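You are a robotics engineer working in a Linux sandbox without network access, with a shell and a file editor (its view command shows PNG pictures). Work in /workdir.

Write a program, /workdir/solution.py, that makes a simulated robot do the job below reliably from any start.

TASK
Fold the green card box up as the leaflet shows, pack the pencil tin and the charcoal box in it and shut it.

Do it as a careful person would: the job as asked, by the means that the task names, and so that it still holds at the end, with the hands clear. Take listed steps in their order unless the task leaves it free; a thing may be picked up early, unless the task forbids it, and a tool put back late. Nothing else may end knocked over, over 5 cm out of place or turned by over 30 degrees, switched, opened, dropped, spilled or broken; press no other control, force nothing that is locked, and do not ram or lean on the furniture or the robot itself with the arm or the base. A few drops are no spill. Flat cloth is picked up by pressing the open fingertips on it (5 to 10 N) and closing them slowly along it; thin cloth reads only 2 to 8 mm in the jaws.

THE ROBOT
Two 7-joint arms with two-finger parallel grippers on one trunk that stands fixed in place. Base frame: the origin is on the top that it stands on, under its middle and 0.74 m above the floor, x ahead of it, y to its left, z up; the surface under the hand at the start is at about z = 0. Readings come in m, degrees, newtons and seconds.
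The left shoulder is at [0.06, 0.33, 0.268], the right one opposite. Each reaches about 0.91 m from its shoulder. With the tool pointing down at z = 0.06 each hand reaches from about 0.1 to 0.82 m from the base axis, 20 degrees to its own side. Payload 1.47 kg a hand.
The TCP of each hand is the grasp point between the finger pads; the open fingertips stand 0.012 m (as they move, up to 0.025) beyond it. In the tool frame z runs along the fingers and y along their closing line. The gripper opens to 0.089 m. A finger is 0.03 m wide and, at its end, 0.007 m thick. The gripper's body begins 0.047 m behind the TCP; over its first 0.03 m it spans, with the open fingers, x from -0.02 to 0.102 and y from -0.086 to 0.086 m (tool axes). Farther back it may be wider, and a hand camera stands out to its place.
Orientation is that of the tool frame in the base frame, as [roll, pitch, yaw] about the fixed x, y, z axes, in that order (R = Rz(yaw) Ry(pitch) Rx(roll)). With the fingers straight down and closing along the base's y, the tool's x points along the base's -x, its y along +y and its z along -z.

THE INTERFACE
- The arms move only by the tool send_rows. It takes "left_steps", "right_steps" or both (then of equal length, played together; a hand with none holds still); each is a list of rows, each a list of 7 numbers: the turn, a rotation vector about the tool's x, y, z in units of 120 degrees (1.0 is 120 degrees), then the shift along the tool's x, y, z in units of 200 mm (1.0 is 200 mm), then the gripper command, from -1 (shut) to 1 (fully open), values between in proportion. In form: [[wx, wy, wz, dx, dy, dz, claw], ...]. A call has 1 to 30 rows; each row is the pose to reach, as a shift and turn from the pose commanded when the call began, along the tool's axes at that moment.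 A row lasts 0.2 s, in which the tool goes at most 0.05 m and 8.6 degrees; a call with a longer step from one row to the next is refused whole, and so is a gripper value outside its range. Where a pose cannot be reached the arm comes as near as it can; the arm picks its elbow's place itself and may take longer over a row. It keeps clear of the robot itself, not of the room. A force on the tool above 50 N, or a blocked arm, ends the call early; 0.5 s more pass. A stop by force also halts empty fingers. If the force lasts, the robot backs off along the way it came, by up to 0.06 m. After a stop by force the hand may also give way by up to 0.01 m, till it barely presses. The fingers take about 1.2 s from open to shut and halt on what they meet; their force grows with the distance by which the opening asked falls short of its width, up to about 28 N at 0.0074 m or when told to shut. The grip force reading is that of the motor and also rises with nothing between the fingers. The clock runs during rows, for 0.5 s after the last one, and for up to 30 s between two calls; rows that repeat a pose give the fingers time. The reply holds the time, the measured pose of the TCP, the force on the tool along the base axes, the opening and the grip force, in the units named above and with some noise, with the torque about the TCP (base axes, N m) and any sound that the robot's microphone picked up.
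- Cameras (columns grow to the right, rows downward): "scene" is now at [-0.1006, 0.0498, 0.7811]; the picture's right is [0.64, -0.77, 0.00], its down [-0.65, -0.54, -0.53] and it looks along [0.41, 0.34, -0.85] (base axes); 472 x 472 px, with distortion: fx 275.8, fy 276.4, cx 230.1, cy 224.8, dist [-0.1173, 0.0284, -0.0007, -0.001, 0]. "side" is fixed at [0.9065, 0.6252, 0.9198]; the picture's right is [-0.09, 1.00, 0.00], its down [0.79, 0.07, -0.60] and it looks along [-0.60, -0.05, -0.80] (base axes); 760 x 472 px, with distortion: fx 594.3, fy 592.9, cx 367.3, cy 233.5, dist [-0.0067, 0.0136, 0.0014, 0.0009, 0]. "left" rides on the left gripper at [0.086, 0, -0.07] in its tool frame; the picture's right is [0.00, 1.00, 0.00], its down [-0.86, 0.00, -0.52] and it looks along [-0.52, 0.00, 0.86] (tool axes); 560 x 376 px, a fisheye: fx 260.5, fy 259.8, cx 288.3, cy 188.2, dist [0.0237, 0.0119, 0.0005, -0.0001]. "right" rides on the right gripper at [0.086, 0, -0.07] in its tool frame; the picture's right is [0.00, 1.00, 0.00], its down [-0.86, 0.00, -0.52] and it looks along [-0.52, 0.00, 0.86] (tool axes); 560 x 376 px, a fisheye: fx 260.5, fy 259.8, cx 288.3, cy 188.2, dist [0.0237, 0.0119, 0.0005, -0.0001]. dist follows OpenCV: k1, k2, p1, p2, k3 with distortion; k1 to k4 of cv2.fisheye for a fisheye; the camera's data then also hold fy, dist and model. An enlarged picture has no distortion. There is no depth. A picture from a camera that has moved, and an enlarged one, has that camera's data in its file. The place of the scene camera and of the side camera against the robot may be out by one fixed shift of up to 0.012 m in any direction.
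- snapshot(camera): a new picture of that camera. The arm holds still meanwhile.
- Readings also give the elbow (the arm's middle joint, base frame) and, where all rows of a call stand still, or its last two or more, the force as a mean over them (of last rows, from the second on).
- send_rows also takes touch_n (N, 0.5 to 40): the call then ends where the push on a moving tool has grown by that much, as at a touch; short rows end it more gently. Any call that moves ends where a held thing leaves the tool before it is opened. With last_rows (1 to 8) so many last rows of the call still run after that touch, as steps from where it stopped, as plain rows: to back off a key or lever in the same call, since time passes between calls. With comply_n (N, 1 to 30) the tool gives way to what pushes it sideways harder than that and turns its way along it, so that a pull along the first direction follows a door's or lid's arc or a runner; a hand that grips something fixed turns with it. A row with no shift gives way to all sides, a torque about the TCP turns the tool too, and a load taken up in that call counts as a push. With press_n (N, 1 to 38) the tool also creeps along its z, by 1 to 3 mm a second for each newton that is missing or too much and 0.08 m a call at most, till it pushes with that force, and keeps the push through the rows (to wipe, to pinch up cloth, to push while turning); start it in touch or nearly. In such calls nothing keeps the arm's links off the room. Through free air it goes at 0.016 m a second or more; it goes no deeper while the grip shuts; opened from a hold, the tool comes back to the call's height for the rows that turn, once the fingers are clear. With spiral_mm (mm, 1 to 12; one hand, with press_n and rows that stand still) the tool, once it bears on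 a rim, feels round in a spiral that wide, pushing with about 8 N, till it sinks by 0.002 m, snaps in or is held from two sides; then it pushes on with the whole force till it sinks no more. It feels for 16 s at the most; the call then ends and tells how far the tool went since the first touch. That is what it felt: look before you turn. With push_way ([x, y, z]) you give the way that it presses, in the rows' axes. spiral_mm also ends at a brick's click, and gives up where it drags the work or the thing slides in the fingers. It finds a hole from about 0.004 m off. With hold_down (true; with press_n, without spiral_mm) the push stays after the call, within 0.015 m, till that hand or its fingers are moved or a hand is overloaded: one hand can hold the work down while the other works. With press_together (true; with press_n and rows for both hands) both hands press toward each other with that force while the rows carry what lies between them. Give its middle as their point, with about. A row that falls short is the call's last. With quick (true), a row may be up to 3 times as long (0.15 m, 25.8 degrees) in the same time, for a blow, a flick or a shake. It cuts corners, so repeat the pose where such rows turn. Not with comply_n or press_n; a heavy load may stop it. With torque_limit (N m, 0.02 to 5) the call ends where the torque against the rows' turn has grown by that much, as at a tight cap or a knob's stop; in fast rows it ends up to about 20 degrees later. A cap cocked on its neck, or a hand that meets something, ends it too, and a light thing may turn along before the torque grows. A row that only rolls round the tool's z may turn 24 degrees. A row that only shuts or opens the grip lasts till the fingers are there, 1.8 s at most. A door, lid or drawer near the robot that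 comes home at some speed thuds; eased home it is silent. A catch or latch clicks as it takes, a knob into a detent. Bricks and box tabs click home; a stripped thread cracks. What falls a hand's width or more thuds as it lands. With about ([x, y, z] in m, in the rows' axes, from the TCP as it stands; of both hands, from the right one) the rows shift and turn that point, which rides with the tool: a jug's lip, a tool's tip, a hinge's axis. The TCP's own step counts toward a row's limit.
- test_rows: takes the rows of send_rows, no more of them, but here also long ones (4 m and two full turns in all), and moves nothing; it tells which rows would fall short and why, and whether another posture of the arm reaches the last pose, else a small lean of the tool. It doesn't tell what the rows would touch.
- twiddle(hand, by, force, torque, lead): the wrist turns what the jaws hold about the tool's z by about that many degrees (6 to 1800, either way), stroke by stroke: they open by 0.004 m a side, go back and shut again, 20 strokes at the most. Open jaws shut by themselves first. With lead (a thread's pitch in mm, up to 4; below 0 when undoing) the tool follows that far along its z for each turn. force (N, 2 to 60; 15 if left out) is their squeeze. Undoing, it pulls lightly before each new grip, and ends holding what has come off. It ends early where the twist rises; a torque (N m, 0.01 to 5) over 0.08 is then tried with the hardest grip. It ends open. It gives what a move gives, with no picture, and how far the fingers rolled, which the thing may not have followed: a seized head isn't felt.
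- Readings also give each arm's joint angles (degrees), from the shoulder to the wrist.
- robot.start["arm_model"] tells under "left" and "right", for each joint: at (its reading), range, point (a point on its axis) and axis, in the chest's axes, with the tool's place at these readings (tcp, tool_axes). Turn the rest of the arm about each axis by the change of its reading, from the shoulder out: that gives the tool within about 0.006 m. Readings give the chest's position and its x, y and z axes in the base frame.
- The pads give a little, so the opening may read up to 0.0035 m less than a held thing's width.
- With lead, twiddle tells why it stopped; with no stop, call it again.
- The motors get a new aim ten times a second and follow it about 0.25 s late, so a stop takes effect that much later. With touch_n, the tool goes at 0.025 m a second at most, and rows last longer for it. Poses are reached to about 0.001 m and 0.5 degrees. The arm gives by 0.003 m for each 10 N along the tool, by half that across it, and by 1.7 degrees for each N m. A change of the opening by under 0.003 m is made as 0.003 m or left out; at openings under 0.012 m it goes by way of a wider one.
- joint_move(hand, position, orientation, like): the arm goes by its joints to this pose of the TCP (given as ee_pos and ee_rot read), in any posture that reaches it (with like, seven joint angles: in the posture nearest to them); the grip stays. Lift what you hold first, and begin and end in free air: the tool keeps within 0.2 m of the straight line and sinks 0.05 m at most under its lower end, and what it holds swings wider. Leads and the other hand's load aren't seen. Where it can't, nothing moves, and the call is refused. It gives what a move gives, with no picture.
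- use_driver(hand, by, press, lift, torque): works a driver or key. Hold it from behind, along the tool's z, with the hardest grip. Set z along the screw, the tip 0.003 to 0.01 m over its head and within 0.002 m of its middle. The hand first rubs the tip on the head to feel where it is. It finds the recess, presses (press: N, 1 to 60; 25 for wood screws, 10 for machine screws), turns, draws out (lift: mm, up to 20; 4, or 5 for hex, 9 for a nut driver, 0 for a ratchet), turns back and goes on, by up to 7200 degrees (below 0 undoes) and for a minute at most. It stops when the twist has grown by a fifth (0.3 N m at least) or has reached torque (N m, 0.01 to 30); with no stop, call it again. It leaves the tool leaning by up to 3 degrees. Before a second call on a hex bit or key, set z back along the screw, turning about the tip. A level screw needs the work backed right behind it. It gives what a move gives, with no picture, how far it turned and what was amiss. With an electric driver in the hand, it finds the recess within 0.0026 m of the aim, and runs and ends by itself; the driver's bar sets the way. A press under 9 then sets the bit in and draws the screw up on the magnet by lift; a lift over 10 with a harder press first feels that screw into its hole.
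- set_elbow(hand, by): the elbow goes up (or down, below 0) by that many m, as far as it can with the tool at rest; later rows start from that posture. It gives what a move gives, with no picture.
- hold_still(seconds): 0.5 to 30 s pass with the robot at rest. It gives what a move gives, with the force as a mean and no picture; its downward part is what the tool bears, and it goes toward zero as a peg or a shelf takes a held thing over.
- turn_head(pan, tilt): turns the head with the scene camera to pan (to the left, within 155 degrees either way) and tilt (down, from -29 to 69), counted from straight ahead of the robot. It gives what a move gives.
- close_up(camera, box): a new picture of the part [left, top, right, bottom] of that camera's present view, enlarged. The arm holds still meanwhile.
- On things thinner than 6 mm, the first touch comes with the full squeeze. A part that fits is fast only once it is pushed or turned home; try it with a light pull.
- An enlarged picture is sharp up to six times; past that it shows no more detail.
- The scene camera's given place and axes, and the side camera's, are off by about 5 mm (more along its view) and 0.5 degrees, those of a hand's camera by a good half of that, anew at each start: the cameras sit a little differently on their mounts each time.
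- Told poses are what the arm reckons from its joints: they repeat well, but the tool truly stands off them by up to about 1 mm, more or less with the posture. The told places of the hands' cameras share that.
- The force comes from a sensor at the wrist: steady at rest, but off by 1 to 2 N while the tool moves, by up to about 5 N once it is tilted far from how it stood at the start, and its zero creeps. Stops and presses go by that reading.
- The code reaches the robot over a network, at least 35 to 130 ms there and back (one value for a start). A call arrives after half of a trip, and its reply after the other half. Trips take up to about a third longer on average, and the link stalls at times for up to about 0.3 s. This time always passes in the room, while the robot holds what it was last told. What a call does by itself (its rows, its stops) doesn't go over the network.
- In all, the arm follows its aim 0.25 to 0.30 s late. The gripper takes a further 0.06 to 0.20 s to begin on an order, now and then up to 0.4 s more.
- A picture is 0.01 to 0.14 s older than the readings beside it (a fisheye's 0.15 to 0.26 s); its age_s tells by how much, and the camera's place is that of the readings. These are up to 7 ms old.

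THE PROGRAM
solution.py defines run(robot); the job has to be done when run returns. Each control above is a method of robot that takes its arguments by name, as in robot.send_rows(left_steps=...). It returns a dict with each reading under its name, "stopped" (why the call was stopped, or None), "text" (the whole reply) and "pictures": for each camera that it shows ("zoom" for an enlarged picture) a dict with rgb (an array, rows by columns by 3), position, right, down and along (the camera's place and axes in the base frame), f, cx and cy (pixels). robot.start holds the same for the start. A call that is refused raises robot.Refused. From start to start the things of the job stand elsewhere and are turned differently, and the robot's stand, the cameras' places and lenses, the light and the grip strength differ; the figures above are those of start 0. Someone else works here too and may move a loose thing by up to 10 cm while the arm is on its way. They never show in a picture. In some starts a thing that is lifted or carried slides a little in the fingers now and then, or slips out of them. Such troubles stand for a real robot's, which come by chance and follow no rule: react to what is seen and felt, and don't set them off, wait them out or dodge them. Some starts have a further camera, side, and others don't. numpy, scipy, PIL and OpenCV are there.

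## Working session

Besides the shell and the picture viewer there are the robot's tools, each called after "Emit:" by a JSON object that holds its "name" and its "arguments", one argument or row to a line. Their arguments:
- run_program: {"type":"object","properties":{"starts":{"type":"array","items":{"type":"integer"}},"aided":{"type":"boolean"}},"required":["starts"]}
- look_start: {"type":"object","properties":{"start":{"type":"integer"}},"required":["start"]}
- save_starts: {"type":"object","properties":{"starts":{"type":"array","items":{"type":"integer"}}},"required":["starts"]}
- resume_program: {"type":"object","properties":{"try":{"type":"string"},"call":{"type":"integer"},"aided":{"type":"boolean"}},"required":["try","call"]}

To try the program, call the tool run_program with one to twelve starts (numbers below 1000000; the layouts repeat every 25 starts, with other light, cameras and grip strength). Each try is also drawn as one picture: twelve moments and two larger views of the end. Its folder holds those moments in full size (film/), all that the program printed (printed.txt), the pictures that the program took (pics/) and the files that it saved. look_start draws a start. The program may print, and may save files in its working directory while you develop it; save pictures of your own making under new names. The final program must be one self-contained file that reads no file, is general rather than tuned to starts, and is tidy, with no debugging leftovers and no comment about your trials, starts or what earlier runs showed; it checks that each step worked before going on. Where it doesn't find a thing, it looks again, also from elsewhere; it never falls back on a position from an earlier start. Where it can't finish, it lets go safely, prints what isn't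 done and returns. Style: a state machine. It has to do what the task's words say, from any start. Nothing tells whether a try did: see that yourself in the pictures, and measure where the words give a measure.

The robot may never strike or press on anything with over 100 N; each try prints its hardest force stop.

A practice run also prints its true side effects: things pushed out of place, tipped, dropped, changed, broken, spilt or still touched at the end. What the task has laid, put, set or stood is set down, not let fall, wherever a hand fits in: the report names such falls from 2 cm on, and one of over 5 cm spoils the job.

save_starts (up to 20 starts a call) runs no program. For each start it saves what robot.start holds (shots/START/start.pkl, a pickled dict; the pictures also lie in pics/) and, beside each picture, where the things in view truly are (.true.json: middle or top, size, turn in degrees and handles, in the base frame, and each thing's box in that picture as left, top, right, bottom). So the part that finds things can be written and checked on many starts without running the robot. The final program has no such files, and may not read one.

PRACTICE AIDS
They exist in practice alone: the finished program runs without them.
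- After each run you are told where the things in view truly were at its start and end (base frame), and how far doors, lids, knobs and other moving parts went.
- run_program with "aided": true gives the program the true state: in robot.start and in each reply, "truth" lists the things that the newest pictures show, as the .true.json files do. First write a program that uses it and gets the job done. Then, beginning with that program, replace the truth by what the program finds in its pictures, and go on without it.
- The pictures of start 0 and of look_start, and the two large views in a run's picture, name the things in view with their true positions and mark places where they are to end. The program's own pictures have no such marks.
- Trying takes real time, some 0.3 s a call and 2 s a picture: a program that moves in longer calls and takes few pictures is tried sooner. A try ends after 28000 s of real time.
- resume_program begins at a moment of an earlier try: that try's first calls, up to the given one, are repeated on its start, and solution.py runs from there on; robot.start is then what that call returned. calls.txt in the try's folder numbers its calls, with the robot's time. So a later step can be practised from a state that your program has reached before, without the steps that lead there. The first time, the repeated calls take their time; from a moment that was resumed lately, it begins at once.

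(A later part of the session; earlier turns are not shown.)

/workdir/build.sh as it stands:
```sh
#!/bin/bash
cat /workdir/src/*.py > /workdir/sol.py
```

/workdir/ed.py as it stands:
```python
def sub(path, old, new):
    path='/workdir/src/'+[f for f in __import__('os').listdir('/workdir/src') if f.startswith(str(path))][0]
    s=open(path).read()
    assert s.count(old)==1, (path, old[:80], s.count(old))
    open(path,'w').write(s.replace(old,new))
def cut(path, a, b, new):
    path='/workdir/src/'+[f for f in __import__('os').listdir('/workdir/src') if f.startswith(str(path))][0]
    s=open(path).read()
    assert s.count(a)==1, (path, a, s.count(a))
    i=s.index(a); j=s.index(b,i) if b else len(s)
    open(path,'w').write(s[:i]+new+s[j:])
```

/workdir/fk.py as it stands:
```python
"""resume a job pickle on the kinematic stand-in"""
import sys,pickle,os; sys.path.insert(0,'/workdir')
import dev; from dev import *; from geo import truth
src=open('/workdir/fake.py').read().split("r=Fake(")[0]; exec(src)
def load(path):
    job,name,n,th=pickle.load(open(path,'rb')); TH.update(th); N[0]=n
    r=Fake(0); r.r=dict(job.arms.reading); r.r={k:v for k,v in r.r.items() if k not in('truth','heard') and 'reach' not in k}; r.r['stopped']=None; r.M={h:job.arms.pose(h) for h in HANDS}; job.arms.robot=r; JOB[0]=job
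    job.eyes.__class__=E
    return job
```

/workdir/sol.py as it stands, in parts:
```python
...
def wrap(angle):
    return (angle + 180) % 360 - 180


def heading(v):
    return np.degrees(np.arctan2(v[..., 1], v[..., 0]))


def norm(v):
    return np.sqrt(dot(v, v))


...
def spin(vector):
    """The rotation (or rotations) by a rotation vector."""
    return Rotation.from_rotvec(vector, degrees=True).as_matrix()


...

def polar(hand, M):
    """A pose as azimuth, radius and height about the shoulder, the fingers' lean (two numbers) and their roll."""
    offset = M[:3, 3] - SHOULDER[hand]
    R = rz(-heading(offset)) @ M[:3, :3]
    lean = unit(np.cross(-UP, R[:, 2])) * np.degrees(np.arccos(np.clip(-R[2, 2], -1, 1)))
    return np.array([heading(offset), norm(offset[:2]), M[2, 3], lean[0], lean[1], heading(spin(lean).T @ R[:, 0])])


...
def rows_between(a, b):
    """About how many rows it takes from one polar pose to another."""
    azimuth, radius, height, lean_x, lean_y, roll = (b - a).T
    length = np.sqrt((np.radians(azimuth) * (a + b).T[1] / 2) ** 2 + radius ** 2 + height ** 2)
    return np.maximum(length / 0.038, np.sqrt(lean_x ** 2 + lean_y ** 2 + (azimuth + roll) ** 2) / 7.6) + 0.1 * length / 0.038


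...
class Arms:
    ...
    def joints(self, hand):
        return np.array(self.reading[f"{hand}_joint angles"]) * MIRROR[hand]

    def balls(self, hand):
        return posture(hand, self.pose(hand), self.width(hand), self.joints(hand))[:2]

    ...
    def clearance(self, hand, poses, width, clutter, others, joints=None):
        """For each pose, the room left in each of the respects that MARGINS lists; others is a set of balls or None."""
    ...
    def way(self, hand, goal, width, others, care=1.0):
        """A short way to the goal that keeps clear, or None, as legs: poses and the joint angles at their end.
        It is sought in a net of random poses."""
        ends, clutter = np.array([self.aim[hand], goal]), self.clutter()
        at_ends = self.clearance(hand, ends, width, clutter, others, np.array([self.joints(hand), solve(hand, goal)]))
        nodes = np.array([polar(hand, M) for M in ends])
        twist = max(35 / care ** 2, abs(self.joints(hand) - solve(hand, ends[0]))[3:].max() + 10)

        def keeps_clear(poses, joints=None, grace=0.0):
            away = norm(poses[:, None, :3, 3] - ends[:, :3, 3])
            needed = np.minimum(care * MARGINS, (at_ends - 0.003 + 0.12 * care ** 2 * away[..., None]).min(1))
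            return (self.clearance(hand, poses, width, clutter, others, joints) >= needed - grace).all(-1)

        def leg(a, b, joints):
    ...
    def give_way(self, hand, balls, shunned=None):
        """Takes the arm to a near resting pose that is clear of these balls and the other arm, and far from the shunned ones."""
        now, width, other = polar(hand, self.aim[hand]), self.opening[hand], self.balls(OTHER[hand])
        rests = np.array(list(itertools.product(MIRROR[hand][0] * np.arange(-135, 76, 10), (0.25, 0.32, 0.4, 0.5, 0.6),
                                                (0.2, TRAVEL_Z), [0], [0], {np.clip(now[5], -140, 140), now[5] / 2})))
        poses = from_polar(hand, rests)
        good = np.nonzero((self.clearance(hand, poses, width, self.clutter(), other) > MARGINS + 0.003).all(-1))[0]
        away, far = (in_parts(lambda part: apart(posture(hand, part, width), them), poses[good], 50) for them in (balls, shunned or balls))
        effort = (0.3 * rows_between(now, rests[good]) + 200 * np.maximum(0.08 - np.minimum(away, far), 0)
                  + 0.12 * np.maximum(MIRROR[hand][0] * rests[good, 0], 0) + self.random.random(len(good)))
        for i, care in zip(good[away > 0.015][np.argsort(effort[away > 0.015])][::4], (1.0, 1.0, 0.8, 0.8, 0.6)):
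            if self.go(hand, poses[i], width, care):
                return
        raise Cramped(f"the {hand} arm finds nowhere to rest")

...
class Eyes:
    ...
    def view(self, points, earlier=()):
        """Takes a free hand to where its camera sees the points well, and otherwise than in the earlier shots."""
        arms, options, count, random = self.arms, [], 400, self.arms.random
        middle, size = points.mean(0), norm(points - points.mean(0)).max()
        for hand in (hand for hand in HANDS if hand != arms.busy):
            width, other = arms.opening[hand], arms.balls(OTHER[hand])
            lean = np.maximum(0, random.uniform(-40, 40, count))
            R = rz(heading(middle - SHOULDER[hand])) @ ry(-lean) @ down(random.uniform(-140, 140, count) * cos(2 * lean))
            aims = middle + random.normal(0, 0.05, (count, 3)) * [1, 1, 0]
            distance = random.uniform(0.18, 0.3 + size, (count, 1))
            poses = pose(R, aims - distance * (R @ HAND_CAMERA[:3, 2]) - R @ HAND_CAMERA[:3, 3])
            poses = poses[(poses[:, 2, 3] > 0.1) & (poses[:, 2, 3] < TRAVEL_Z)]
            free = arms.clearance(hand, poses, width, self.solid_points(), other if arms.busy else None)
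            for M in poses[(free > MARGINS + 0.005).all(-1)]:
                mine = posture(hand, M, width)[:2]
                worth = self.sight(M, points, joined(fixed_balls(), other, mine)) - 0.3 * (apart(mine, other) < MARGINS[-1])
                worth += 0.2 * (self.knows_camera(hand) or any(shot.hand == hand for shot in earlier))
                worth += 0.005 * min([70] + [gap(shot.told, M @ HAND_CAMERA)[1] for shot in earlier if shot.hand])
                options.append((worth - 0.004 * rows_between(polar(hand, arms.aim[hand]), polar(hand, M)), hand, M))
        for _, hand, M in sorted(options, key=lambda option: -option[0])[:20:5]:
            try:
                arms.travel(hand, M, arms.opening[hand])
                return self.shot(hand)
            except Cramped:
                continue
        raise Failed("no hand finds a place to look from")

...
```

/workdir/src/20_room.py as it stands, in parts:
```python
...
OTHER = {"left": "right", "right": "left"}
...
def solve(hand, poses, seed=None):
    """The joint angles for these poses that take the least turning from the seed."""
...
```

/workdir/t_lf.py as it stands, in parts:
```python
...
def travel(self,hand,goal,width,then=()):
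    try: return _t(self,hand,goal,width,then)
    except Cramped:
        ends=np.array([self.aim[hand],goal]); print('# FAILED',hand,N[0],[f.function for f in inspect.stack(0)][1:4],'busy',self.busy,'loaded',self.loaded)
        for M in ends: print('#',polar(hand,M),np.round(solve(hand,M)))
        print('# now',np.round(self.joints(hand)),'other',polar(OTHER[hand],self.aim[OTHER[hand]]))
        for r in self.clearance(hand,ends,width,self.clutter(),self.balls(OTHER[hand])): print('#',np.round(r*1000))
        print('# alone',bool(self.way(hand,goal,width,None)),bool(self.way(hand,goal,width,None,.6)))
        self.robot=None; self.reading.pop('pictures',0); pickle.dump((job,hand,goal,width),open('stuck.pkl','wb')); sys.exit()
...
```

```bash
cd /workdir; export OMP_NUM_THREADS=1 OPENBLAS_NUM_THREADS=1; cat > /tmp/e.py <<'EOF'
from ed import *
sub(40,'''def polar(hand, M):
    """A pose as azimuth, radius and height about the shoulder, the fingers' lean (two numbers) and their roll."""''','''def polar(hand, M, joints):
    """A pose as azimuth, radius and height about the shoulder, the fingers' lean (two numbers)
    and their roll, counted the way round that the last joint is turned."""''')
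sub(40,'''    return np.array([heading(offset), norm(offset[:2]), M[2, 3], lean[0], lean[1], heading(spin(lean).T @ R[:, 0])])''','''    roll = wrap(heading(spin(lean).T @ R[:, 0]) + joints[6]) - joints[6]
    return np.array([heading(offset), norm(offset[:2]), M[2, 3], lean[0], lean[1], roll])''')
sub(40,'''        at_ends = self.clearance(hand, ends, width, clutter, others, np.array([self.joints(hand), solve(hand, goal)]))
        nodes = np.array([polar(hand, M) for M in ends])''','''        postures = np.array([self.joints(hand), solve(hand, goal)])
        at_ends = self.clearance(hand, ends, width, clutter, others, postures)
        nodes = np.array([polar(hand, *end) for end in zip(ends, postures)])''')
sub(40,'''now, width, other = polar(hand, self.aim[hand]), self.opening''','''now, width, other = polar(hand, self.aim[hand], self.joints(hand)), self.opening''')
sub(55,'''                options.append((worth - 0.004 * rows_between(polar(hand, arms.aim[hand]), polar(hand, M)), hand, M))''','''                options.append((worth - 0.004 * rows_between(now, polar(hand, M, solve(hand, M))), hand, M))''')
sub(55,'''            width, other = arms.opening[hand], arms.balls(OTHER[hand])
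''','''            now, width, other = polar(hand, arms.aim[hand], arms.joints(hand)), arms.opening[hand], arms.balls(OTHER[hand])
''')
EOF
python /tmp/e.py; ./build.sh; sed -i 's/polar(hand,M),/polar(hand,M,solve(hand,M)),/; s/self.aim\[OTHER\[hand\]\]))/self.aim[OTHER[hand]],self.joints(OTHER[hand])))/' t_lf.py; cat > /tmp/s.py <<'EOF'
import sys; sys.path.insert(0,'/workdir')
from fk import *
job,hand,goal,width=pickle.load(open(sys.argv[1],'rb')); a=job.arms; o=a.balls(OTHER[hand])
t=time.time(); print([bool(a.way(hand,goal,width,o,c)) for c in (1,.8,.6)],time.time()-t)
W=a.way(hand,goal,width,None)
if W and len(sys.argv)>2:
  for poses,j in W:
    for M,r in list(zip(poses,a.clearance(hand,np.array(poses),width,a.clutter(),o)))[::3]: print(np.round(polar(hand,M,j),2),np.round(r*1000))
  print(np.round(o[0]*1000)[:18].tolist())
EOF
python /tmp/s.py /tmp/wkb/stuck.pkl;python /tmp/s.py /tmp/wka/stuck.pkl 1
```

```text
[True, True, True] 0.8868188858032227
[False, False, False] 7.984277963638306
[-81.52   0.4    0.21  -0.    -0.     4.93] [100. 215. 257. 330. 273. 488. 183. 224. 432.  67.]
[-71.07   0.39   0.22  -0.    -0.    15.63] [100. 218. 208. 336. 308. 467. 202. 245. 431.  64.]
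[-60.63   0.39   0.24  -0.    -0.    26.32] [100. 209. 137. 345. 285. 443. 220. 275. 425.  51.]
[-50.18   0.38   0.26  -0.    -0.    37.01] [100. 199.  81. 343. 218. 425. 239. 309. 414.  39.]
[-39.74   0.37   0.28  -0.    -0.    47.71] [100. 194.  68. 334. 172. 413. 257. 347. 402.  28.]
[-29.3    0.37   0.3   -0.    -0.    58.4 ] [100. 194.  57. 330. 149. 405. 276. 386. 378.  19.]
[-18.85   0.36   0.32  -0.    -0.    69.09] [100. 199.  41. 330. 147. 403. 295. 424. 347.  13.]
[-7.91  0.38  0.33 -0.   -0.   77.24] [100. 216.  40. 317. 142. 386. 307. 398. 329.   9.]
[ 4.04  0.43  0.33 -0.   -0.   80.31] [100. 238.  52. 288.  87. 334. 307. 371. 331.  10.]
[11.09  0.45  0.31  0.   -0.   83.8 ] [100. 242.  72. 276.  71. 314. 286. 333. 315.  13.]
[20.3   0.47  0.25  0.   -0.   91.2 ] [100. 244.  75. 242.  78. 303. 223. 239. 245.  19.]
[29.5   0.48  0.18  0.   -0.   98.61] [100. 241. 129. 216.  98. 297. 160. 150. 181.  27.]
[ 38.7    0.5    0.12   0.    -0.   106.01] [100. 232. 151. 203. 123. 298.  98.  65. 137.  36.]
[[60.0, 330.0, 268.0], [-16.0, 335.0, 268.0], [-7.0, 284.0, 355.0], [57.0, 280.0, 355.0], [39.0, 234.0, 422.0], [40.0, 157.0, 500.0], [101.0, 142.0, 500.0], [156.0, 139.0, 502.0], [153.0, 60.0, 479.0], [106.0, 31.0, 462.0], [64.0, 6.0, 436.0], [78.0, -13.0, 374.0], [102.0, -77.0, 324.0], [130.0, -129.0, 255.0], [80.0, -88.0, 231.0], [80.0, -135.0, 208.0], [73.0, -165.0, 203.0], [106.0, -145.0, 167.0]]
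```

```bash
cd /workdir && ls && wc -l src/*.py
```

```text
__pycache__
an_coll.py
build.sh
d_map.py
d_tight.py
d_way.py
dev.py
dev_old.py
ed.py
exp_coll.py
exp_drag.py
exp_sides.py
fake.py
fakes.sh
fit_coll.py
fit_coll2.py
fit_coll3.py
fk.py
geo.py
good_087.py
hh.py
kin.py
kin2.py
lg.sh
lib.py
maps.py
mont.py
offl.py
p_test.py
pics
pr.sh
res.sh
runs
shots
sol.py
solution.py
src
src_ctx10
src_ctx11
src_ctx12
src_ctx6
src_ctx7
src_ctx8
src_ctx9
start0
steps.py
stub.py
stub_dev.py
stub_res.py
t_bw.py
t_env.py
t_fw.py
t_lf.py
t_res.py
t_side.py
tab.py
v_balls.py
v_ch.py
v_cmp.py
v_col.py
v_col2.py
v_crop.py
v_it3.py
v_itm.py
v_its.py
v_leaf.py
v_lf.py
v_lf2.py
v_lf3.py
v_one.py
v_rep.py
v_res.py
v_sur.py
v_thr.py
v_trk.py
x_pinch.py
   219 src/10_geometry.py
   175 src/20_room.py
   299 src/30_plan.py
   288 src/40_arms.py
   128 src/50_shot.py
   168 src/52_fit.py
   302 src/55_eyes.py
   491 src/60_skills.py
   199 src/70_job.py
  2269 total
```

```bash
cd /workdir && cat src/10_geometry.py src/20_room.py
```

```text
"""Folds the green card box, packs the pencil tin and the charcoal box in it and shuts it.

In each step one hand (STEADY) holds the card while the other (WORKING) folds it; which is which depends on their reach.
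The box's frame has its origin under the middle of the box's floor, y toward the lid, z up.
Lengths are in metres, angles in degrees, forces in newtons. Poses are 4 x 4 matrices.
"""
import contextlib
import itertools
import re

import cv2
import numpy as np
from scipy.ndimage import map_coordinates
from scipy.sparse import coo_matrix
from scipy.sparse.csgraph import dijkstra
from scipy.spatial import cKDTree
from scipy.spatial.transform import Rotation


class Failed(Exception):
    """A step did not work."""


class Cramped(Failed):
    """An arm had less room than was reckoned with."""


class Changed(Failed):
    """Things don't lie as they did when the step was planned."""


# ---------------------------------------------------------------------------------- geometry

def sin(angle):
    return np.sin(np.radians(angle))


def cos(angle):
    return np.cos(np.radians(angle))


def wrap(angle):
    return (angle + 180) % 360 - 180


def heading(v):
    return np.degrees(np.arctan2(v[..., 1], v[..., 0]))


def norm(v):
    return np.sqrt(dot(v, v))


def unit(v):
    return v / (norm(v)[..., None] + 1e-12)


def dot(a, b):
    return np.einsum("...i,...i->...", a, b)


def spin(vector):
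    """The rotation (or rotations) by a rotation vector."""
    return Rotation.from_rotvec(vector, degrees=True).as_matrix()


def rx(angle):
    return spin([angle, 0, 0])


def ry(angle):
    return spin(np.multiply.outer(angle, [0, 1.0, 0]))


def rz(angle):
    return spin(np.multiply.outer(angle, [0, 0, 1.0]))


def pose(R=np.eye(3), p=(0, 0, 0)):
    M = np.zeros(np.broadcast_shapes(np.shape(R)[:-2], np.shape(p)[:-1]) + (4, 4))
    M[..., :3, :3], M[..., :3, 3], M[..., 3, 3] = R, p, 1
    return M


def shift(x=0.0, y=0.0, z=0.0):
    return pose(p=(x, y, z))


def flat(place):
    """The pose of a place (x, y, yaw) on the table."""
    place = np.asarray(place, float)
    return pose(rz(place[..., 2]), place * [1, 1, 0])


def place_of(M):
    return np.stack([M[..., 0, 3], M[..., 1, 3], heading(M[..., :3, 0])], -1)


def about(R, point):
    return pose(R, point - R @ np.asarray(point, float))


def apply(M, points):
    """Points (n x 3) carried by a pose, or by each of a stack of poses."""
    return np.asarray(points, float) @ np.swapaxes(M[..., :3, :3], -1, -2) + M[..., None, :3, 3]


def coordinates(M, points):
    """The x, y and z of points (in any shape) carried by a pose."""
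    return np.tensordot(M[:3, :3], points, (1, -1)) + M[:3, 3].reshape([3] + [1] * (np.ndim(points) - 1))


def turn_between(A, B):
    return Rotation.from_matrix(A[:3, :3].T @ B[:3, :3]).as_rotvec(degrees=True)


def gap(A, B):
    return norm(A[:3, 3] - B[:3, 3]), norm(turn_between(A, B))


def between(A, B, s):
    return pose(A[:3, :3] @ spin(turn_between(A, B) * s), A[:3, 3] + (B[:3, 3] - A[:3, 3]) * s)


def rim(corners, spacing):
    """Points along a closed polygon, and the direction of its edge at each."""
    points, ways = [], []
    for a, b in zip(corners, np.roll(corners, -1, 0)):
        n = max(1, round(norm(b - a) / spacing))
        points += [a + (b - a) * (i + 0.5) / n for i in range(n)]
        ways += [unit(b - a)] * n
    return np.array(points), np.array(ways)


def rectangle(length, width, z=0.0):
    return np.array([[sx * length / 2, sy * width / 2, z] for sx, sy in ((1, 1), (-1, 1), (-1, -1), (1, -1))])


# ---------------------------------------------------------------------------------- the things

CARD = 0.003
WALL_TOP = 0.0527
FRONT_WALL_Y = -0.0782
ITEMS = {"pencil tin": (0.128, 0.044, 0.017), "charcoal box": (0.115, 0.038, 0.018)}
PACKED_Y = {"pencil tin": -0.023, "charcoal box": 0.04}
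LEAFLET = np.array([[0.21, -0.0965, 0.005], [0.21, 0.055, 0.267], [-0.21, 0.055, 0.267], [-0.21, -0.0965, 0.005]])


def card_panels():
    """name: (parent, frame of its crease with x toward the free edge, outline), all as the blank lies flat."""
    def mirrored(half):
        return half + [(-x, y) for x, y in reversed(half)]

    table = {
        "floor": (None, (0, 0, 0), mirrored([(86.5, -81.5), (86.5, 81.5)])),
        "front wall": ("floor", (0, -81.5, -90), mirrored([(88, -130.7), (88, -81.5)])),
        "wall top": ("front wall", (0, -130.7, -90), mirrored([(83.6, -137.3), (83.6, -130.7)])),
        "inner wall": ("wall top", (0, -137.3, -90),
                       mirrored([(31, -184), (31, -187), (64, -187), (64, -184), (80.7, -184), (83.6, -137.3)])),
        "back wall": ("floor", (0, 81.5, 90), mirrored([(86.5, 81.5), (86.5, 130.9)])),
        "lid": ("back wall", (0, 130.9, 90), mirrored([(83, 130.9), (83, 283.7)])),
        "flap": ("lid", (0, 283.7, 90), mirrored([(77.7, 283.7), (65.5, 324)])),
    }
    for side, s in (("right", 1), ("left", -1)):
        for name, parent, (x, y, way), outline in (
                ("side", "floor", (86.5, 20, 0), [(86.5, -78.5), (136, -78.5), (136, 78.5), (86.5, 78.5)]),
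                ("front ear", f"{side} side", (112, -78.2, -90),
                 [(90.5, -78.2), (90.5, -137), (123.5, -137), (134, -118), (134, -78.2)]),
                ("back ear", f"{side} side", (112, 78.2, 90),
                 [(134, 78.2), (134, 117.5), (123.5, 135), (90.5, 135), (90.5, 78.2)]),
                ("wing", "lid", (82, 235, 0),
                 [(82, 136), (96, 143), (111, 159), (123.3, 181), (123.3, 262), (82, 277.5)])):
            table[f"{side} {name}"] = (parent, (s * x, y, 90 + s * (way - 90)), [(s * u, v) for u, v in outline[::s]])
    return {name: (parent, flat((x / 1000, y / 1000, way)), np.array([(u, v, 0) for u, v in outline]) / 1000)
            for name, (parent, (x, y, way), outline) in table.items()}


PANELS = card_panels()


def panel_poses(angles):
    """Where each panel is in the box's frame when the creases stand at these angles."""
    hinges = np.array([crease for _, crease, _ in PANELS.values()]) @ shift(z=CARD / 2)
    turns = hinges @ pose(ry([-angles.get(name, 0) for name in PANELS])) @ np.linalg.inv(hinges)
    poses = {None: np.eye(4)}
    for (name, (parent, _, _)), turn in zip(PANELS.items(), turns):
        poses[name] = poses[parent] @ turn
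    return np.array([poses[name] for name in PANELS])


def card_points(angles, spacing=0.02, names=PANELS, inset=0.0):
    """Points on the edges of these panels and across them."""
    out = []
    for M, (name, (_, _, outline)) in zip(panel_poses(angles), PANELS.items()):
        edge, middle = np.vstack([outline, rim(outline, spacing)[0]]), outline.mean(0)
        if name in names:
            out.append(apply(M, np.vstack([edge + inset * unit(middle - edge), (edge + middle) / 2, middle])))
    return np.vstack(out)


# ---------------------------------------------------------------------------------- the hand

def down(camera):
    """Fingers straight down, the hand's camera toward this heading."""
    return rz(camera) @ rx(180)


def leaning(way, tilt, camera=0):
    """Fingers tilted to point toward the heading way; camera 0 is on top, 180 underneath."""
    return rz(way) @ ry(-tilt) @ down(camera)


def tip(R, point, width=0.0, finger=0, x=0.0):
    """The hand's pose with its fingertips' middle (or the pad's end of finger +1 or -1) at the point."""
    return pose(R, np.asarray(point, float) - R @ tip_offset(width, finger, x))


def tip_offset(width, finger=0, x=0.0):
    return np.array([x, finger * width / 2, np.sqrt(0.055 ** 2 - (width / 2 - 0.0089) ** 2) - 0.0297])


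# ---------------------------------------------------------------------------------- arms and room

SHOULDER = {"left": np.array([0.06, 0.33, 0.268]), "right": np.array([0.06, -0.33, 0.268])}
HANDS = ("left", "right")
OTHER = {"left": "right", "right": "left"}
UP = np.array([0.0, 0.0, 1.0])
MAST = [((0, 0, 0.1), (-0.13, 0, 0.75), 0.03), ((-0.06, 0, 0.09), (0.05, 0, 0.11), 0.04), ((0, 0, 0), (0, 0, 0.05), 0.055)]
COLUMN = {hand: (SHOULDER[hand] * [1, 1, 0], SHOULDER[hand], 0.068) for hand in HANDS}
PLUGS = [(foot + [0, 0, 0.025], foot + [-0.085, 0, 0.025], 0.025) for foot, _, _ in COLUMN.values()]
TRAVEL_Z = 0.33

# The right arm: each joint's offset (across, along) from the one before, and balls (link, x, y, z, radius)
# that cover its links. The left arm is its mirror image.
JOINT_OFFSETS = ((0, 0), (0, 0), (0, 0), (0.0525, 0.293), (-0.0775, 0.3425), (0, 0), (-0.076, 0.2467))
JOINT_LIMITS = np.array([[-160, -110, -100, 0, -80, -60, -160], [160, 112, 100, 190, 80, 150, 160]])
MIRROR = {"right": np.ones(7), "left": np.array([-1, 1, -1, 1, -1, 1, -1])}
LINK_BALLS = np.array([
    (0, 0, 0, 0, 70), (0, 0, 76, 0, 61), (1, 0, 64, 100, 68), (1, 0, 0, 100, 55), (1, 7, 15, 182, 65), (2, 34, 14, 288, 72),
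    (3, 0, -45, 0, 52), (3, -5, -100, 5, 54), (3, -60, -90, 65, 50), (3, -75, -40, 90, 50), (3, -82, 6, 121, 56),
    (4, 10, 6, -158, 42), (4, 0, -25, -80, 38), (4, 6, -45, 9, 36), (4, 9, 23, 3, 34), (5, -48, 8, 8, 37),
    (5, -76, 0, -4, 41), (5, -76, 0, 49, 42)]) / [1, 1000, 1000, 1000, 1000]
UPPER_BALLS, LOWER_BALLS, ARM_BALLS = 4, 12, len(LINK_BALLS)


def hand_balls(width):
    """Balls (x, y, z, radius) in the tool's frame that cover the hand."""
    balls = [(0.086, 0, -0.08, 0.025), (0.055, 0, -0.11, 0.016), (-0.04, 0, -0.1, 0.026)]
    for s in (1, -1):
        balls += [(0, s * 0.015, -0.135, 0.04), (0, s * 0.022, -0.08, 0.034), (0, s * (0.035 + 0.4 * width), -0.052, 0.018),
                  (0, s * (width / 2 + 0.002), -0.02, 0.015), (0, s * width / 2, 0.008, 0.015)]
    return np.array(balls)


def links(hand, joints):
    """For each link, its x, y and z axes and a point on its joint's axis (the TCP for the last)."""
    (x, y, z), point, frames = np.eye(3), SHOULDER[hand], np.zeros(joints.shape + (4, 3))
    angles = (joints + [0, 0, 0, 0, 0, 0, 180])[..., None]
    for k, (across, along) in enumerate(JOINT_OFFSETS):
        c, s, point = cos(angles[..., k, :]), sin(angles[..., k, :]), point + across * x + along * z
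        x, y, z = (c * x - s * z, y, c * z + s * x) if k % 2 else (c * x + s * y, c * y - s * x, z)
        for row, vector in enumerate((x, y, z, point)):
            frames[..., k, row, :] = vector
    return frames


def elbow_up(hand, poses):
    """The joint angles with the whole arm in one upright plane; exact unless the fingers lean out of it."""
    upper, fore, x, z = np.hypot(*JOINT_OFFSETS[3]), np.hypot(*JOINT_OFFSETS[4]), poses[..., :3, 0], poses[..., :3, 2]
    root = poses[..., :3, 3] - JOINT_OFFSETS[6][1] * z - SHOULDER[hand]
    outward = unit(root * [1, 1, 0])
    lean = np.degrees(np.arctan2(dot(z, outward), -z[..., 2]))
    far, high = dot(root, outward) + JOINT_OFFSETS[6][0] * cos(lean), root[..., 2] + JOINT_OFFSETS[6][0] * sin(lean)
    span = np.clip(np.hypot(far, high), 0.06, 0.648)
    pitch = np.degrees(np.arctan2(far, high) - np.arccos((span ** 2 + upper ** 2 - fore ** 2) / (2 * span * upper))) - 10.16
    bend = np.degrees(np.arccos((span ** 2 - upper ** 2 - fore ** 2) / (2 * fore * upper))) + 22.91
    offset = unit(np.cross(z, np.cross(UP, outward)))
    roll = np.degrees(np.arctan2(dot(np.cross(offset, x), z), dot(offset, x)))
    return np.stack([heading(outward), pitch, 0 * pitch, bend, 0 * pitch, 180 - lean - pitch - bend, roll], -1)


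def solve(hand, poses, seed=None):
    """The joint angles for these poses that take the least turning from the seed."""
    seed = elbow_up(hand, poses) if seed is None else seed
    joints, goals = np.array(seed).reshape(-1, 7), np.swapaxes(poses, -1, -2).reshape(-1, 4, 4)[..., :3]
    rows = np.nonzero(joints[:, 3] > 30)[0]
    for _ in range(7):
        frames = links(hand, joints[rows])
        error = np.hstack([goals[rows, 3] - frames[:, 6, 3], 0.125 * np.cross(frames[:, 6, :3], goals[rows, :3]).sum(1)])
        rows, frames, error = (part[norm(error) > 0.001] for part in (rows, frames, error))
        if not len(rows):
            break
        axes = frames[:, range(7), [2, 1, 2, 1, 2, 1, 2]]
        J = np.concatenate([np.cross(axes, frames[:, 6:, 3] - frames[:, :, 3]), 0.25 * axes], -1)
        step = np.degrees(J @ np.linalg.solve(np.swapaxes(J, 1, 2) @ J + 2e-4 * np.eye(6), error[..., None]))[..., 0]
        joints[rows] += step * np.minimum(1, 25 / norm(step))[:, None]
    return joints.reshape(seed.shape)


def solve_in_turn(hand, poses, seed=None):
    """The joint angles as the arm goes through a row of poses, or through each of a stack of such rows."""
    joints = []
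    for M in np.moveaxis(poses, -3, 0):
        joints.append(seed := solve(hand, M, seed))
    return np.stack(joints, -2)


def posture(hand, poses, width, joints=None):
    """Centres and radii of the balls of the arm and its hand, and the room left to its limits (below 0: out of reach)."""
    joints = solve(hand, poses) if joints is None else joints
    frames, tool = links(hand, joints), hand_balls(width)
    local = np.c_[LINK_BALLS[:, 1:4] * [1, MIRROR[hand][0], 1], np.ones(ARM_BALLS)]
    centres = (local[:, None] @ frames[..., LINK_BALLS[:, 0].astype(int), :, :])[..., 0, :]
    span, miss = norm(frames[..., 4, 3, :] - SHOULDER[hand]), norm(frames[..., 6, 3, :] - poses[..., :3, 3])
    slack = np.minimum.reduce([0.641 - span, span - 0.135, 0.1 - 20 * miss,
                               0.002 * np.minimum(joints - JOINT_LIMITS[0], JOINT_LIMITS[1] - joints).min(-1)])
    return np.concatenate([centres, apply(poses, tool[:, :3])], -2), np.r_[LINK_BALLS[:, 4], tool[:, 3]], slack


def some(balls, start, stop=None):
    return balls[0][..., start:stop, :], balls[1][start:stop]


def behind_mast(hand, points):
    """Whether that arm has to pass between the mast and its own column to get to these points."""
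    return MIRROR[hand][0] * heading(points - SHOULDER[hand]) > 105


def to_capsule(points, a, b, radius):
    a, way = np.array(a, float), np.subtract(b, a)
    s = np.clip((points - a) @ way / (way @ way), 0, 1)
    return norm(points - a - s[..., None] * way) - radius


def apart(balls, others):
    """The least distance between two sets of balls."""
    (a, ra), (b, rb) = balls[:2], others[:2]
    squares = dot(a, a)[..., :, None] + dot(b, b)[..., None, :] - 2 * a @ np.swapaxes(b, -1, -2)
    return (np.sqrt(abs(squares)) - ra[:, None] - rb).min((-1, -2))


class Room:
    """What is known to be table (a pose on its near edge with y across it, its extent and depth), and the leaflet."""

    def __init__(self, table, depth, leaflet):
        self.table, self.depth, self.leaflet = np.linalg.inv(table), depth, leaflet
        self.ends, self.caution = (np.inf, -np.inf), 0.0
        self.covers(np.vstack([apply(leaflet, rectangle(0.42, 0.193)), *(SHOULDER[hand] + rectangle(0.12, 0.12) for hand in HANDS)]))

    def covers(self, points):
        """Takes note that the table reaches under these points."""
        x, y, _ = coordinates(self.table, points)
        self.ends, self.depth = (min(self.ends[0], x.min()), max(self.ends[1], x.max())), max(self.depth, y.max())

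    def on_table(self, points):
        """How far inside the table's edges the points lie."""
        x, y, _ = coordinates(self.table, points)
        return np.minimum(np.minimum(x - self.ends[0], self.ends[1] - x), np.minimum(y, self.depth - y))

    def to_leaflet(self, points):
        x, y, z = coordinates(np.linalg.inv(self.leaflet), points)
        profile = np.maximum(np.maximum(-0.87 * (y + 0.099) + 0.493 * z, 0.988 * (y - 0.0965) + 0.154 * z), z - 0.267)
        beside = abs(x) - 0.215
        return np.where((profile > 0) & (beside > 0), np.hypot(profile, beside), np.maximum(profile, beside))

    def to_walls(self, points):
        """The distance to where a wall may stand behind or beside the table."""
        x, y, _ = coordinates(self.table, points)
        return np.minimum(np.minimum(x - self.ends[0], self.ends[1] - x) + 0.4, self.depth - y)

    def to_furniture(self, points):
        return np.minimum(self.to_walls(points), self.to_leaflet(points))

    @staticmethod
    def to_robot(points, hands=HANDS):
        """The distance to the mast and to these arms' columns."""
        return np.minimum.reduce([to_capsule(points, *part) for part in MAST + PLUGS + [COLUMN[hand] for hand in hands]])

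    def gaps(self, hand, poses, width, joints=None):
        """The arm's balls at these poses, and the room left to its limits and to the robot itself,
        then that of the hand and of the elbow to the leaflet, then theirs to the walls."""
        *balls, slack = posture(hand, poses, width, joints)
        (tool, radii), (elbow, thick) = some(balls, LOWER_BALLS), some(balls, UPPER_BALLS, LOWER_BALLS)
        robot = np.minimum.reduce([(self.to_robot(tool) - radii).min(-1), (self.to_robot(elbow, []) - thick).min(-1),
                                   apart((tool, radii), some(balls, 0, UPPER_BALLS)) + 0.005,
                                   apart(balls, (SHOULDER[OTHER[hand]][None], 0.09))])
        furniture = [(to(part) - r).min(-1) for to in (self.to_leaflet, self.to_walls) for part, r in ((tool, radii), (elbow, thick))]
        return *balls, np.stack([slack - self.caution, robot - self.caution, *furniture], -1)

    def fit(self, hand, poses, width, joints=None):
        """The arm's balls at these poses, and the least room that it has. An elbow that has to swing far out counts as cramped."""
        joints = solve(hand, poses) if joints is None else joints
        centres, radii, gaps = self.gaps(hand, poses, width, joints)
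        return centres, radii, np.minimum(gaps.min(-1), 0.001 * (45 - abs(joints[..., 2])) - self.caution)
```

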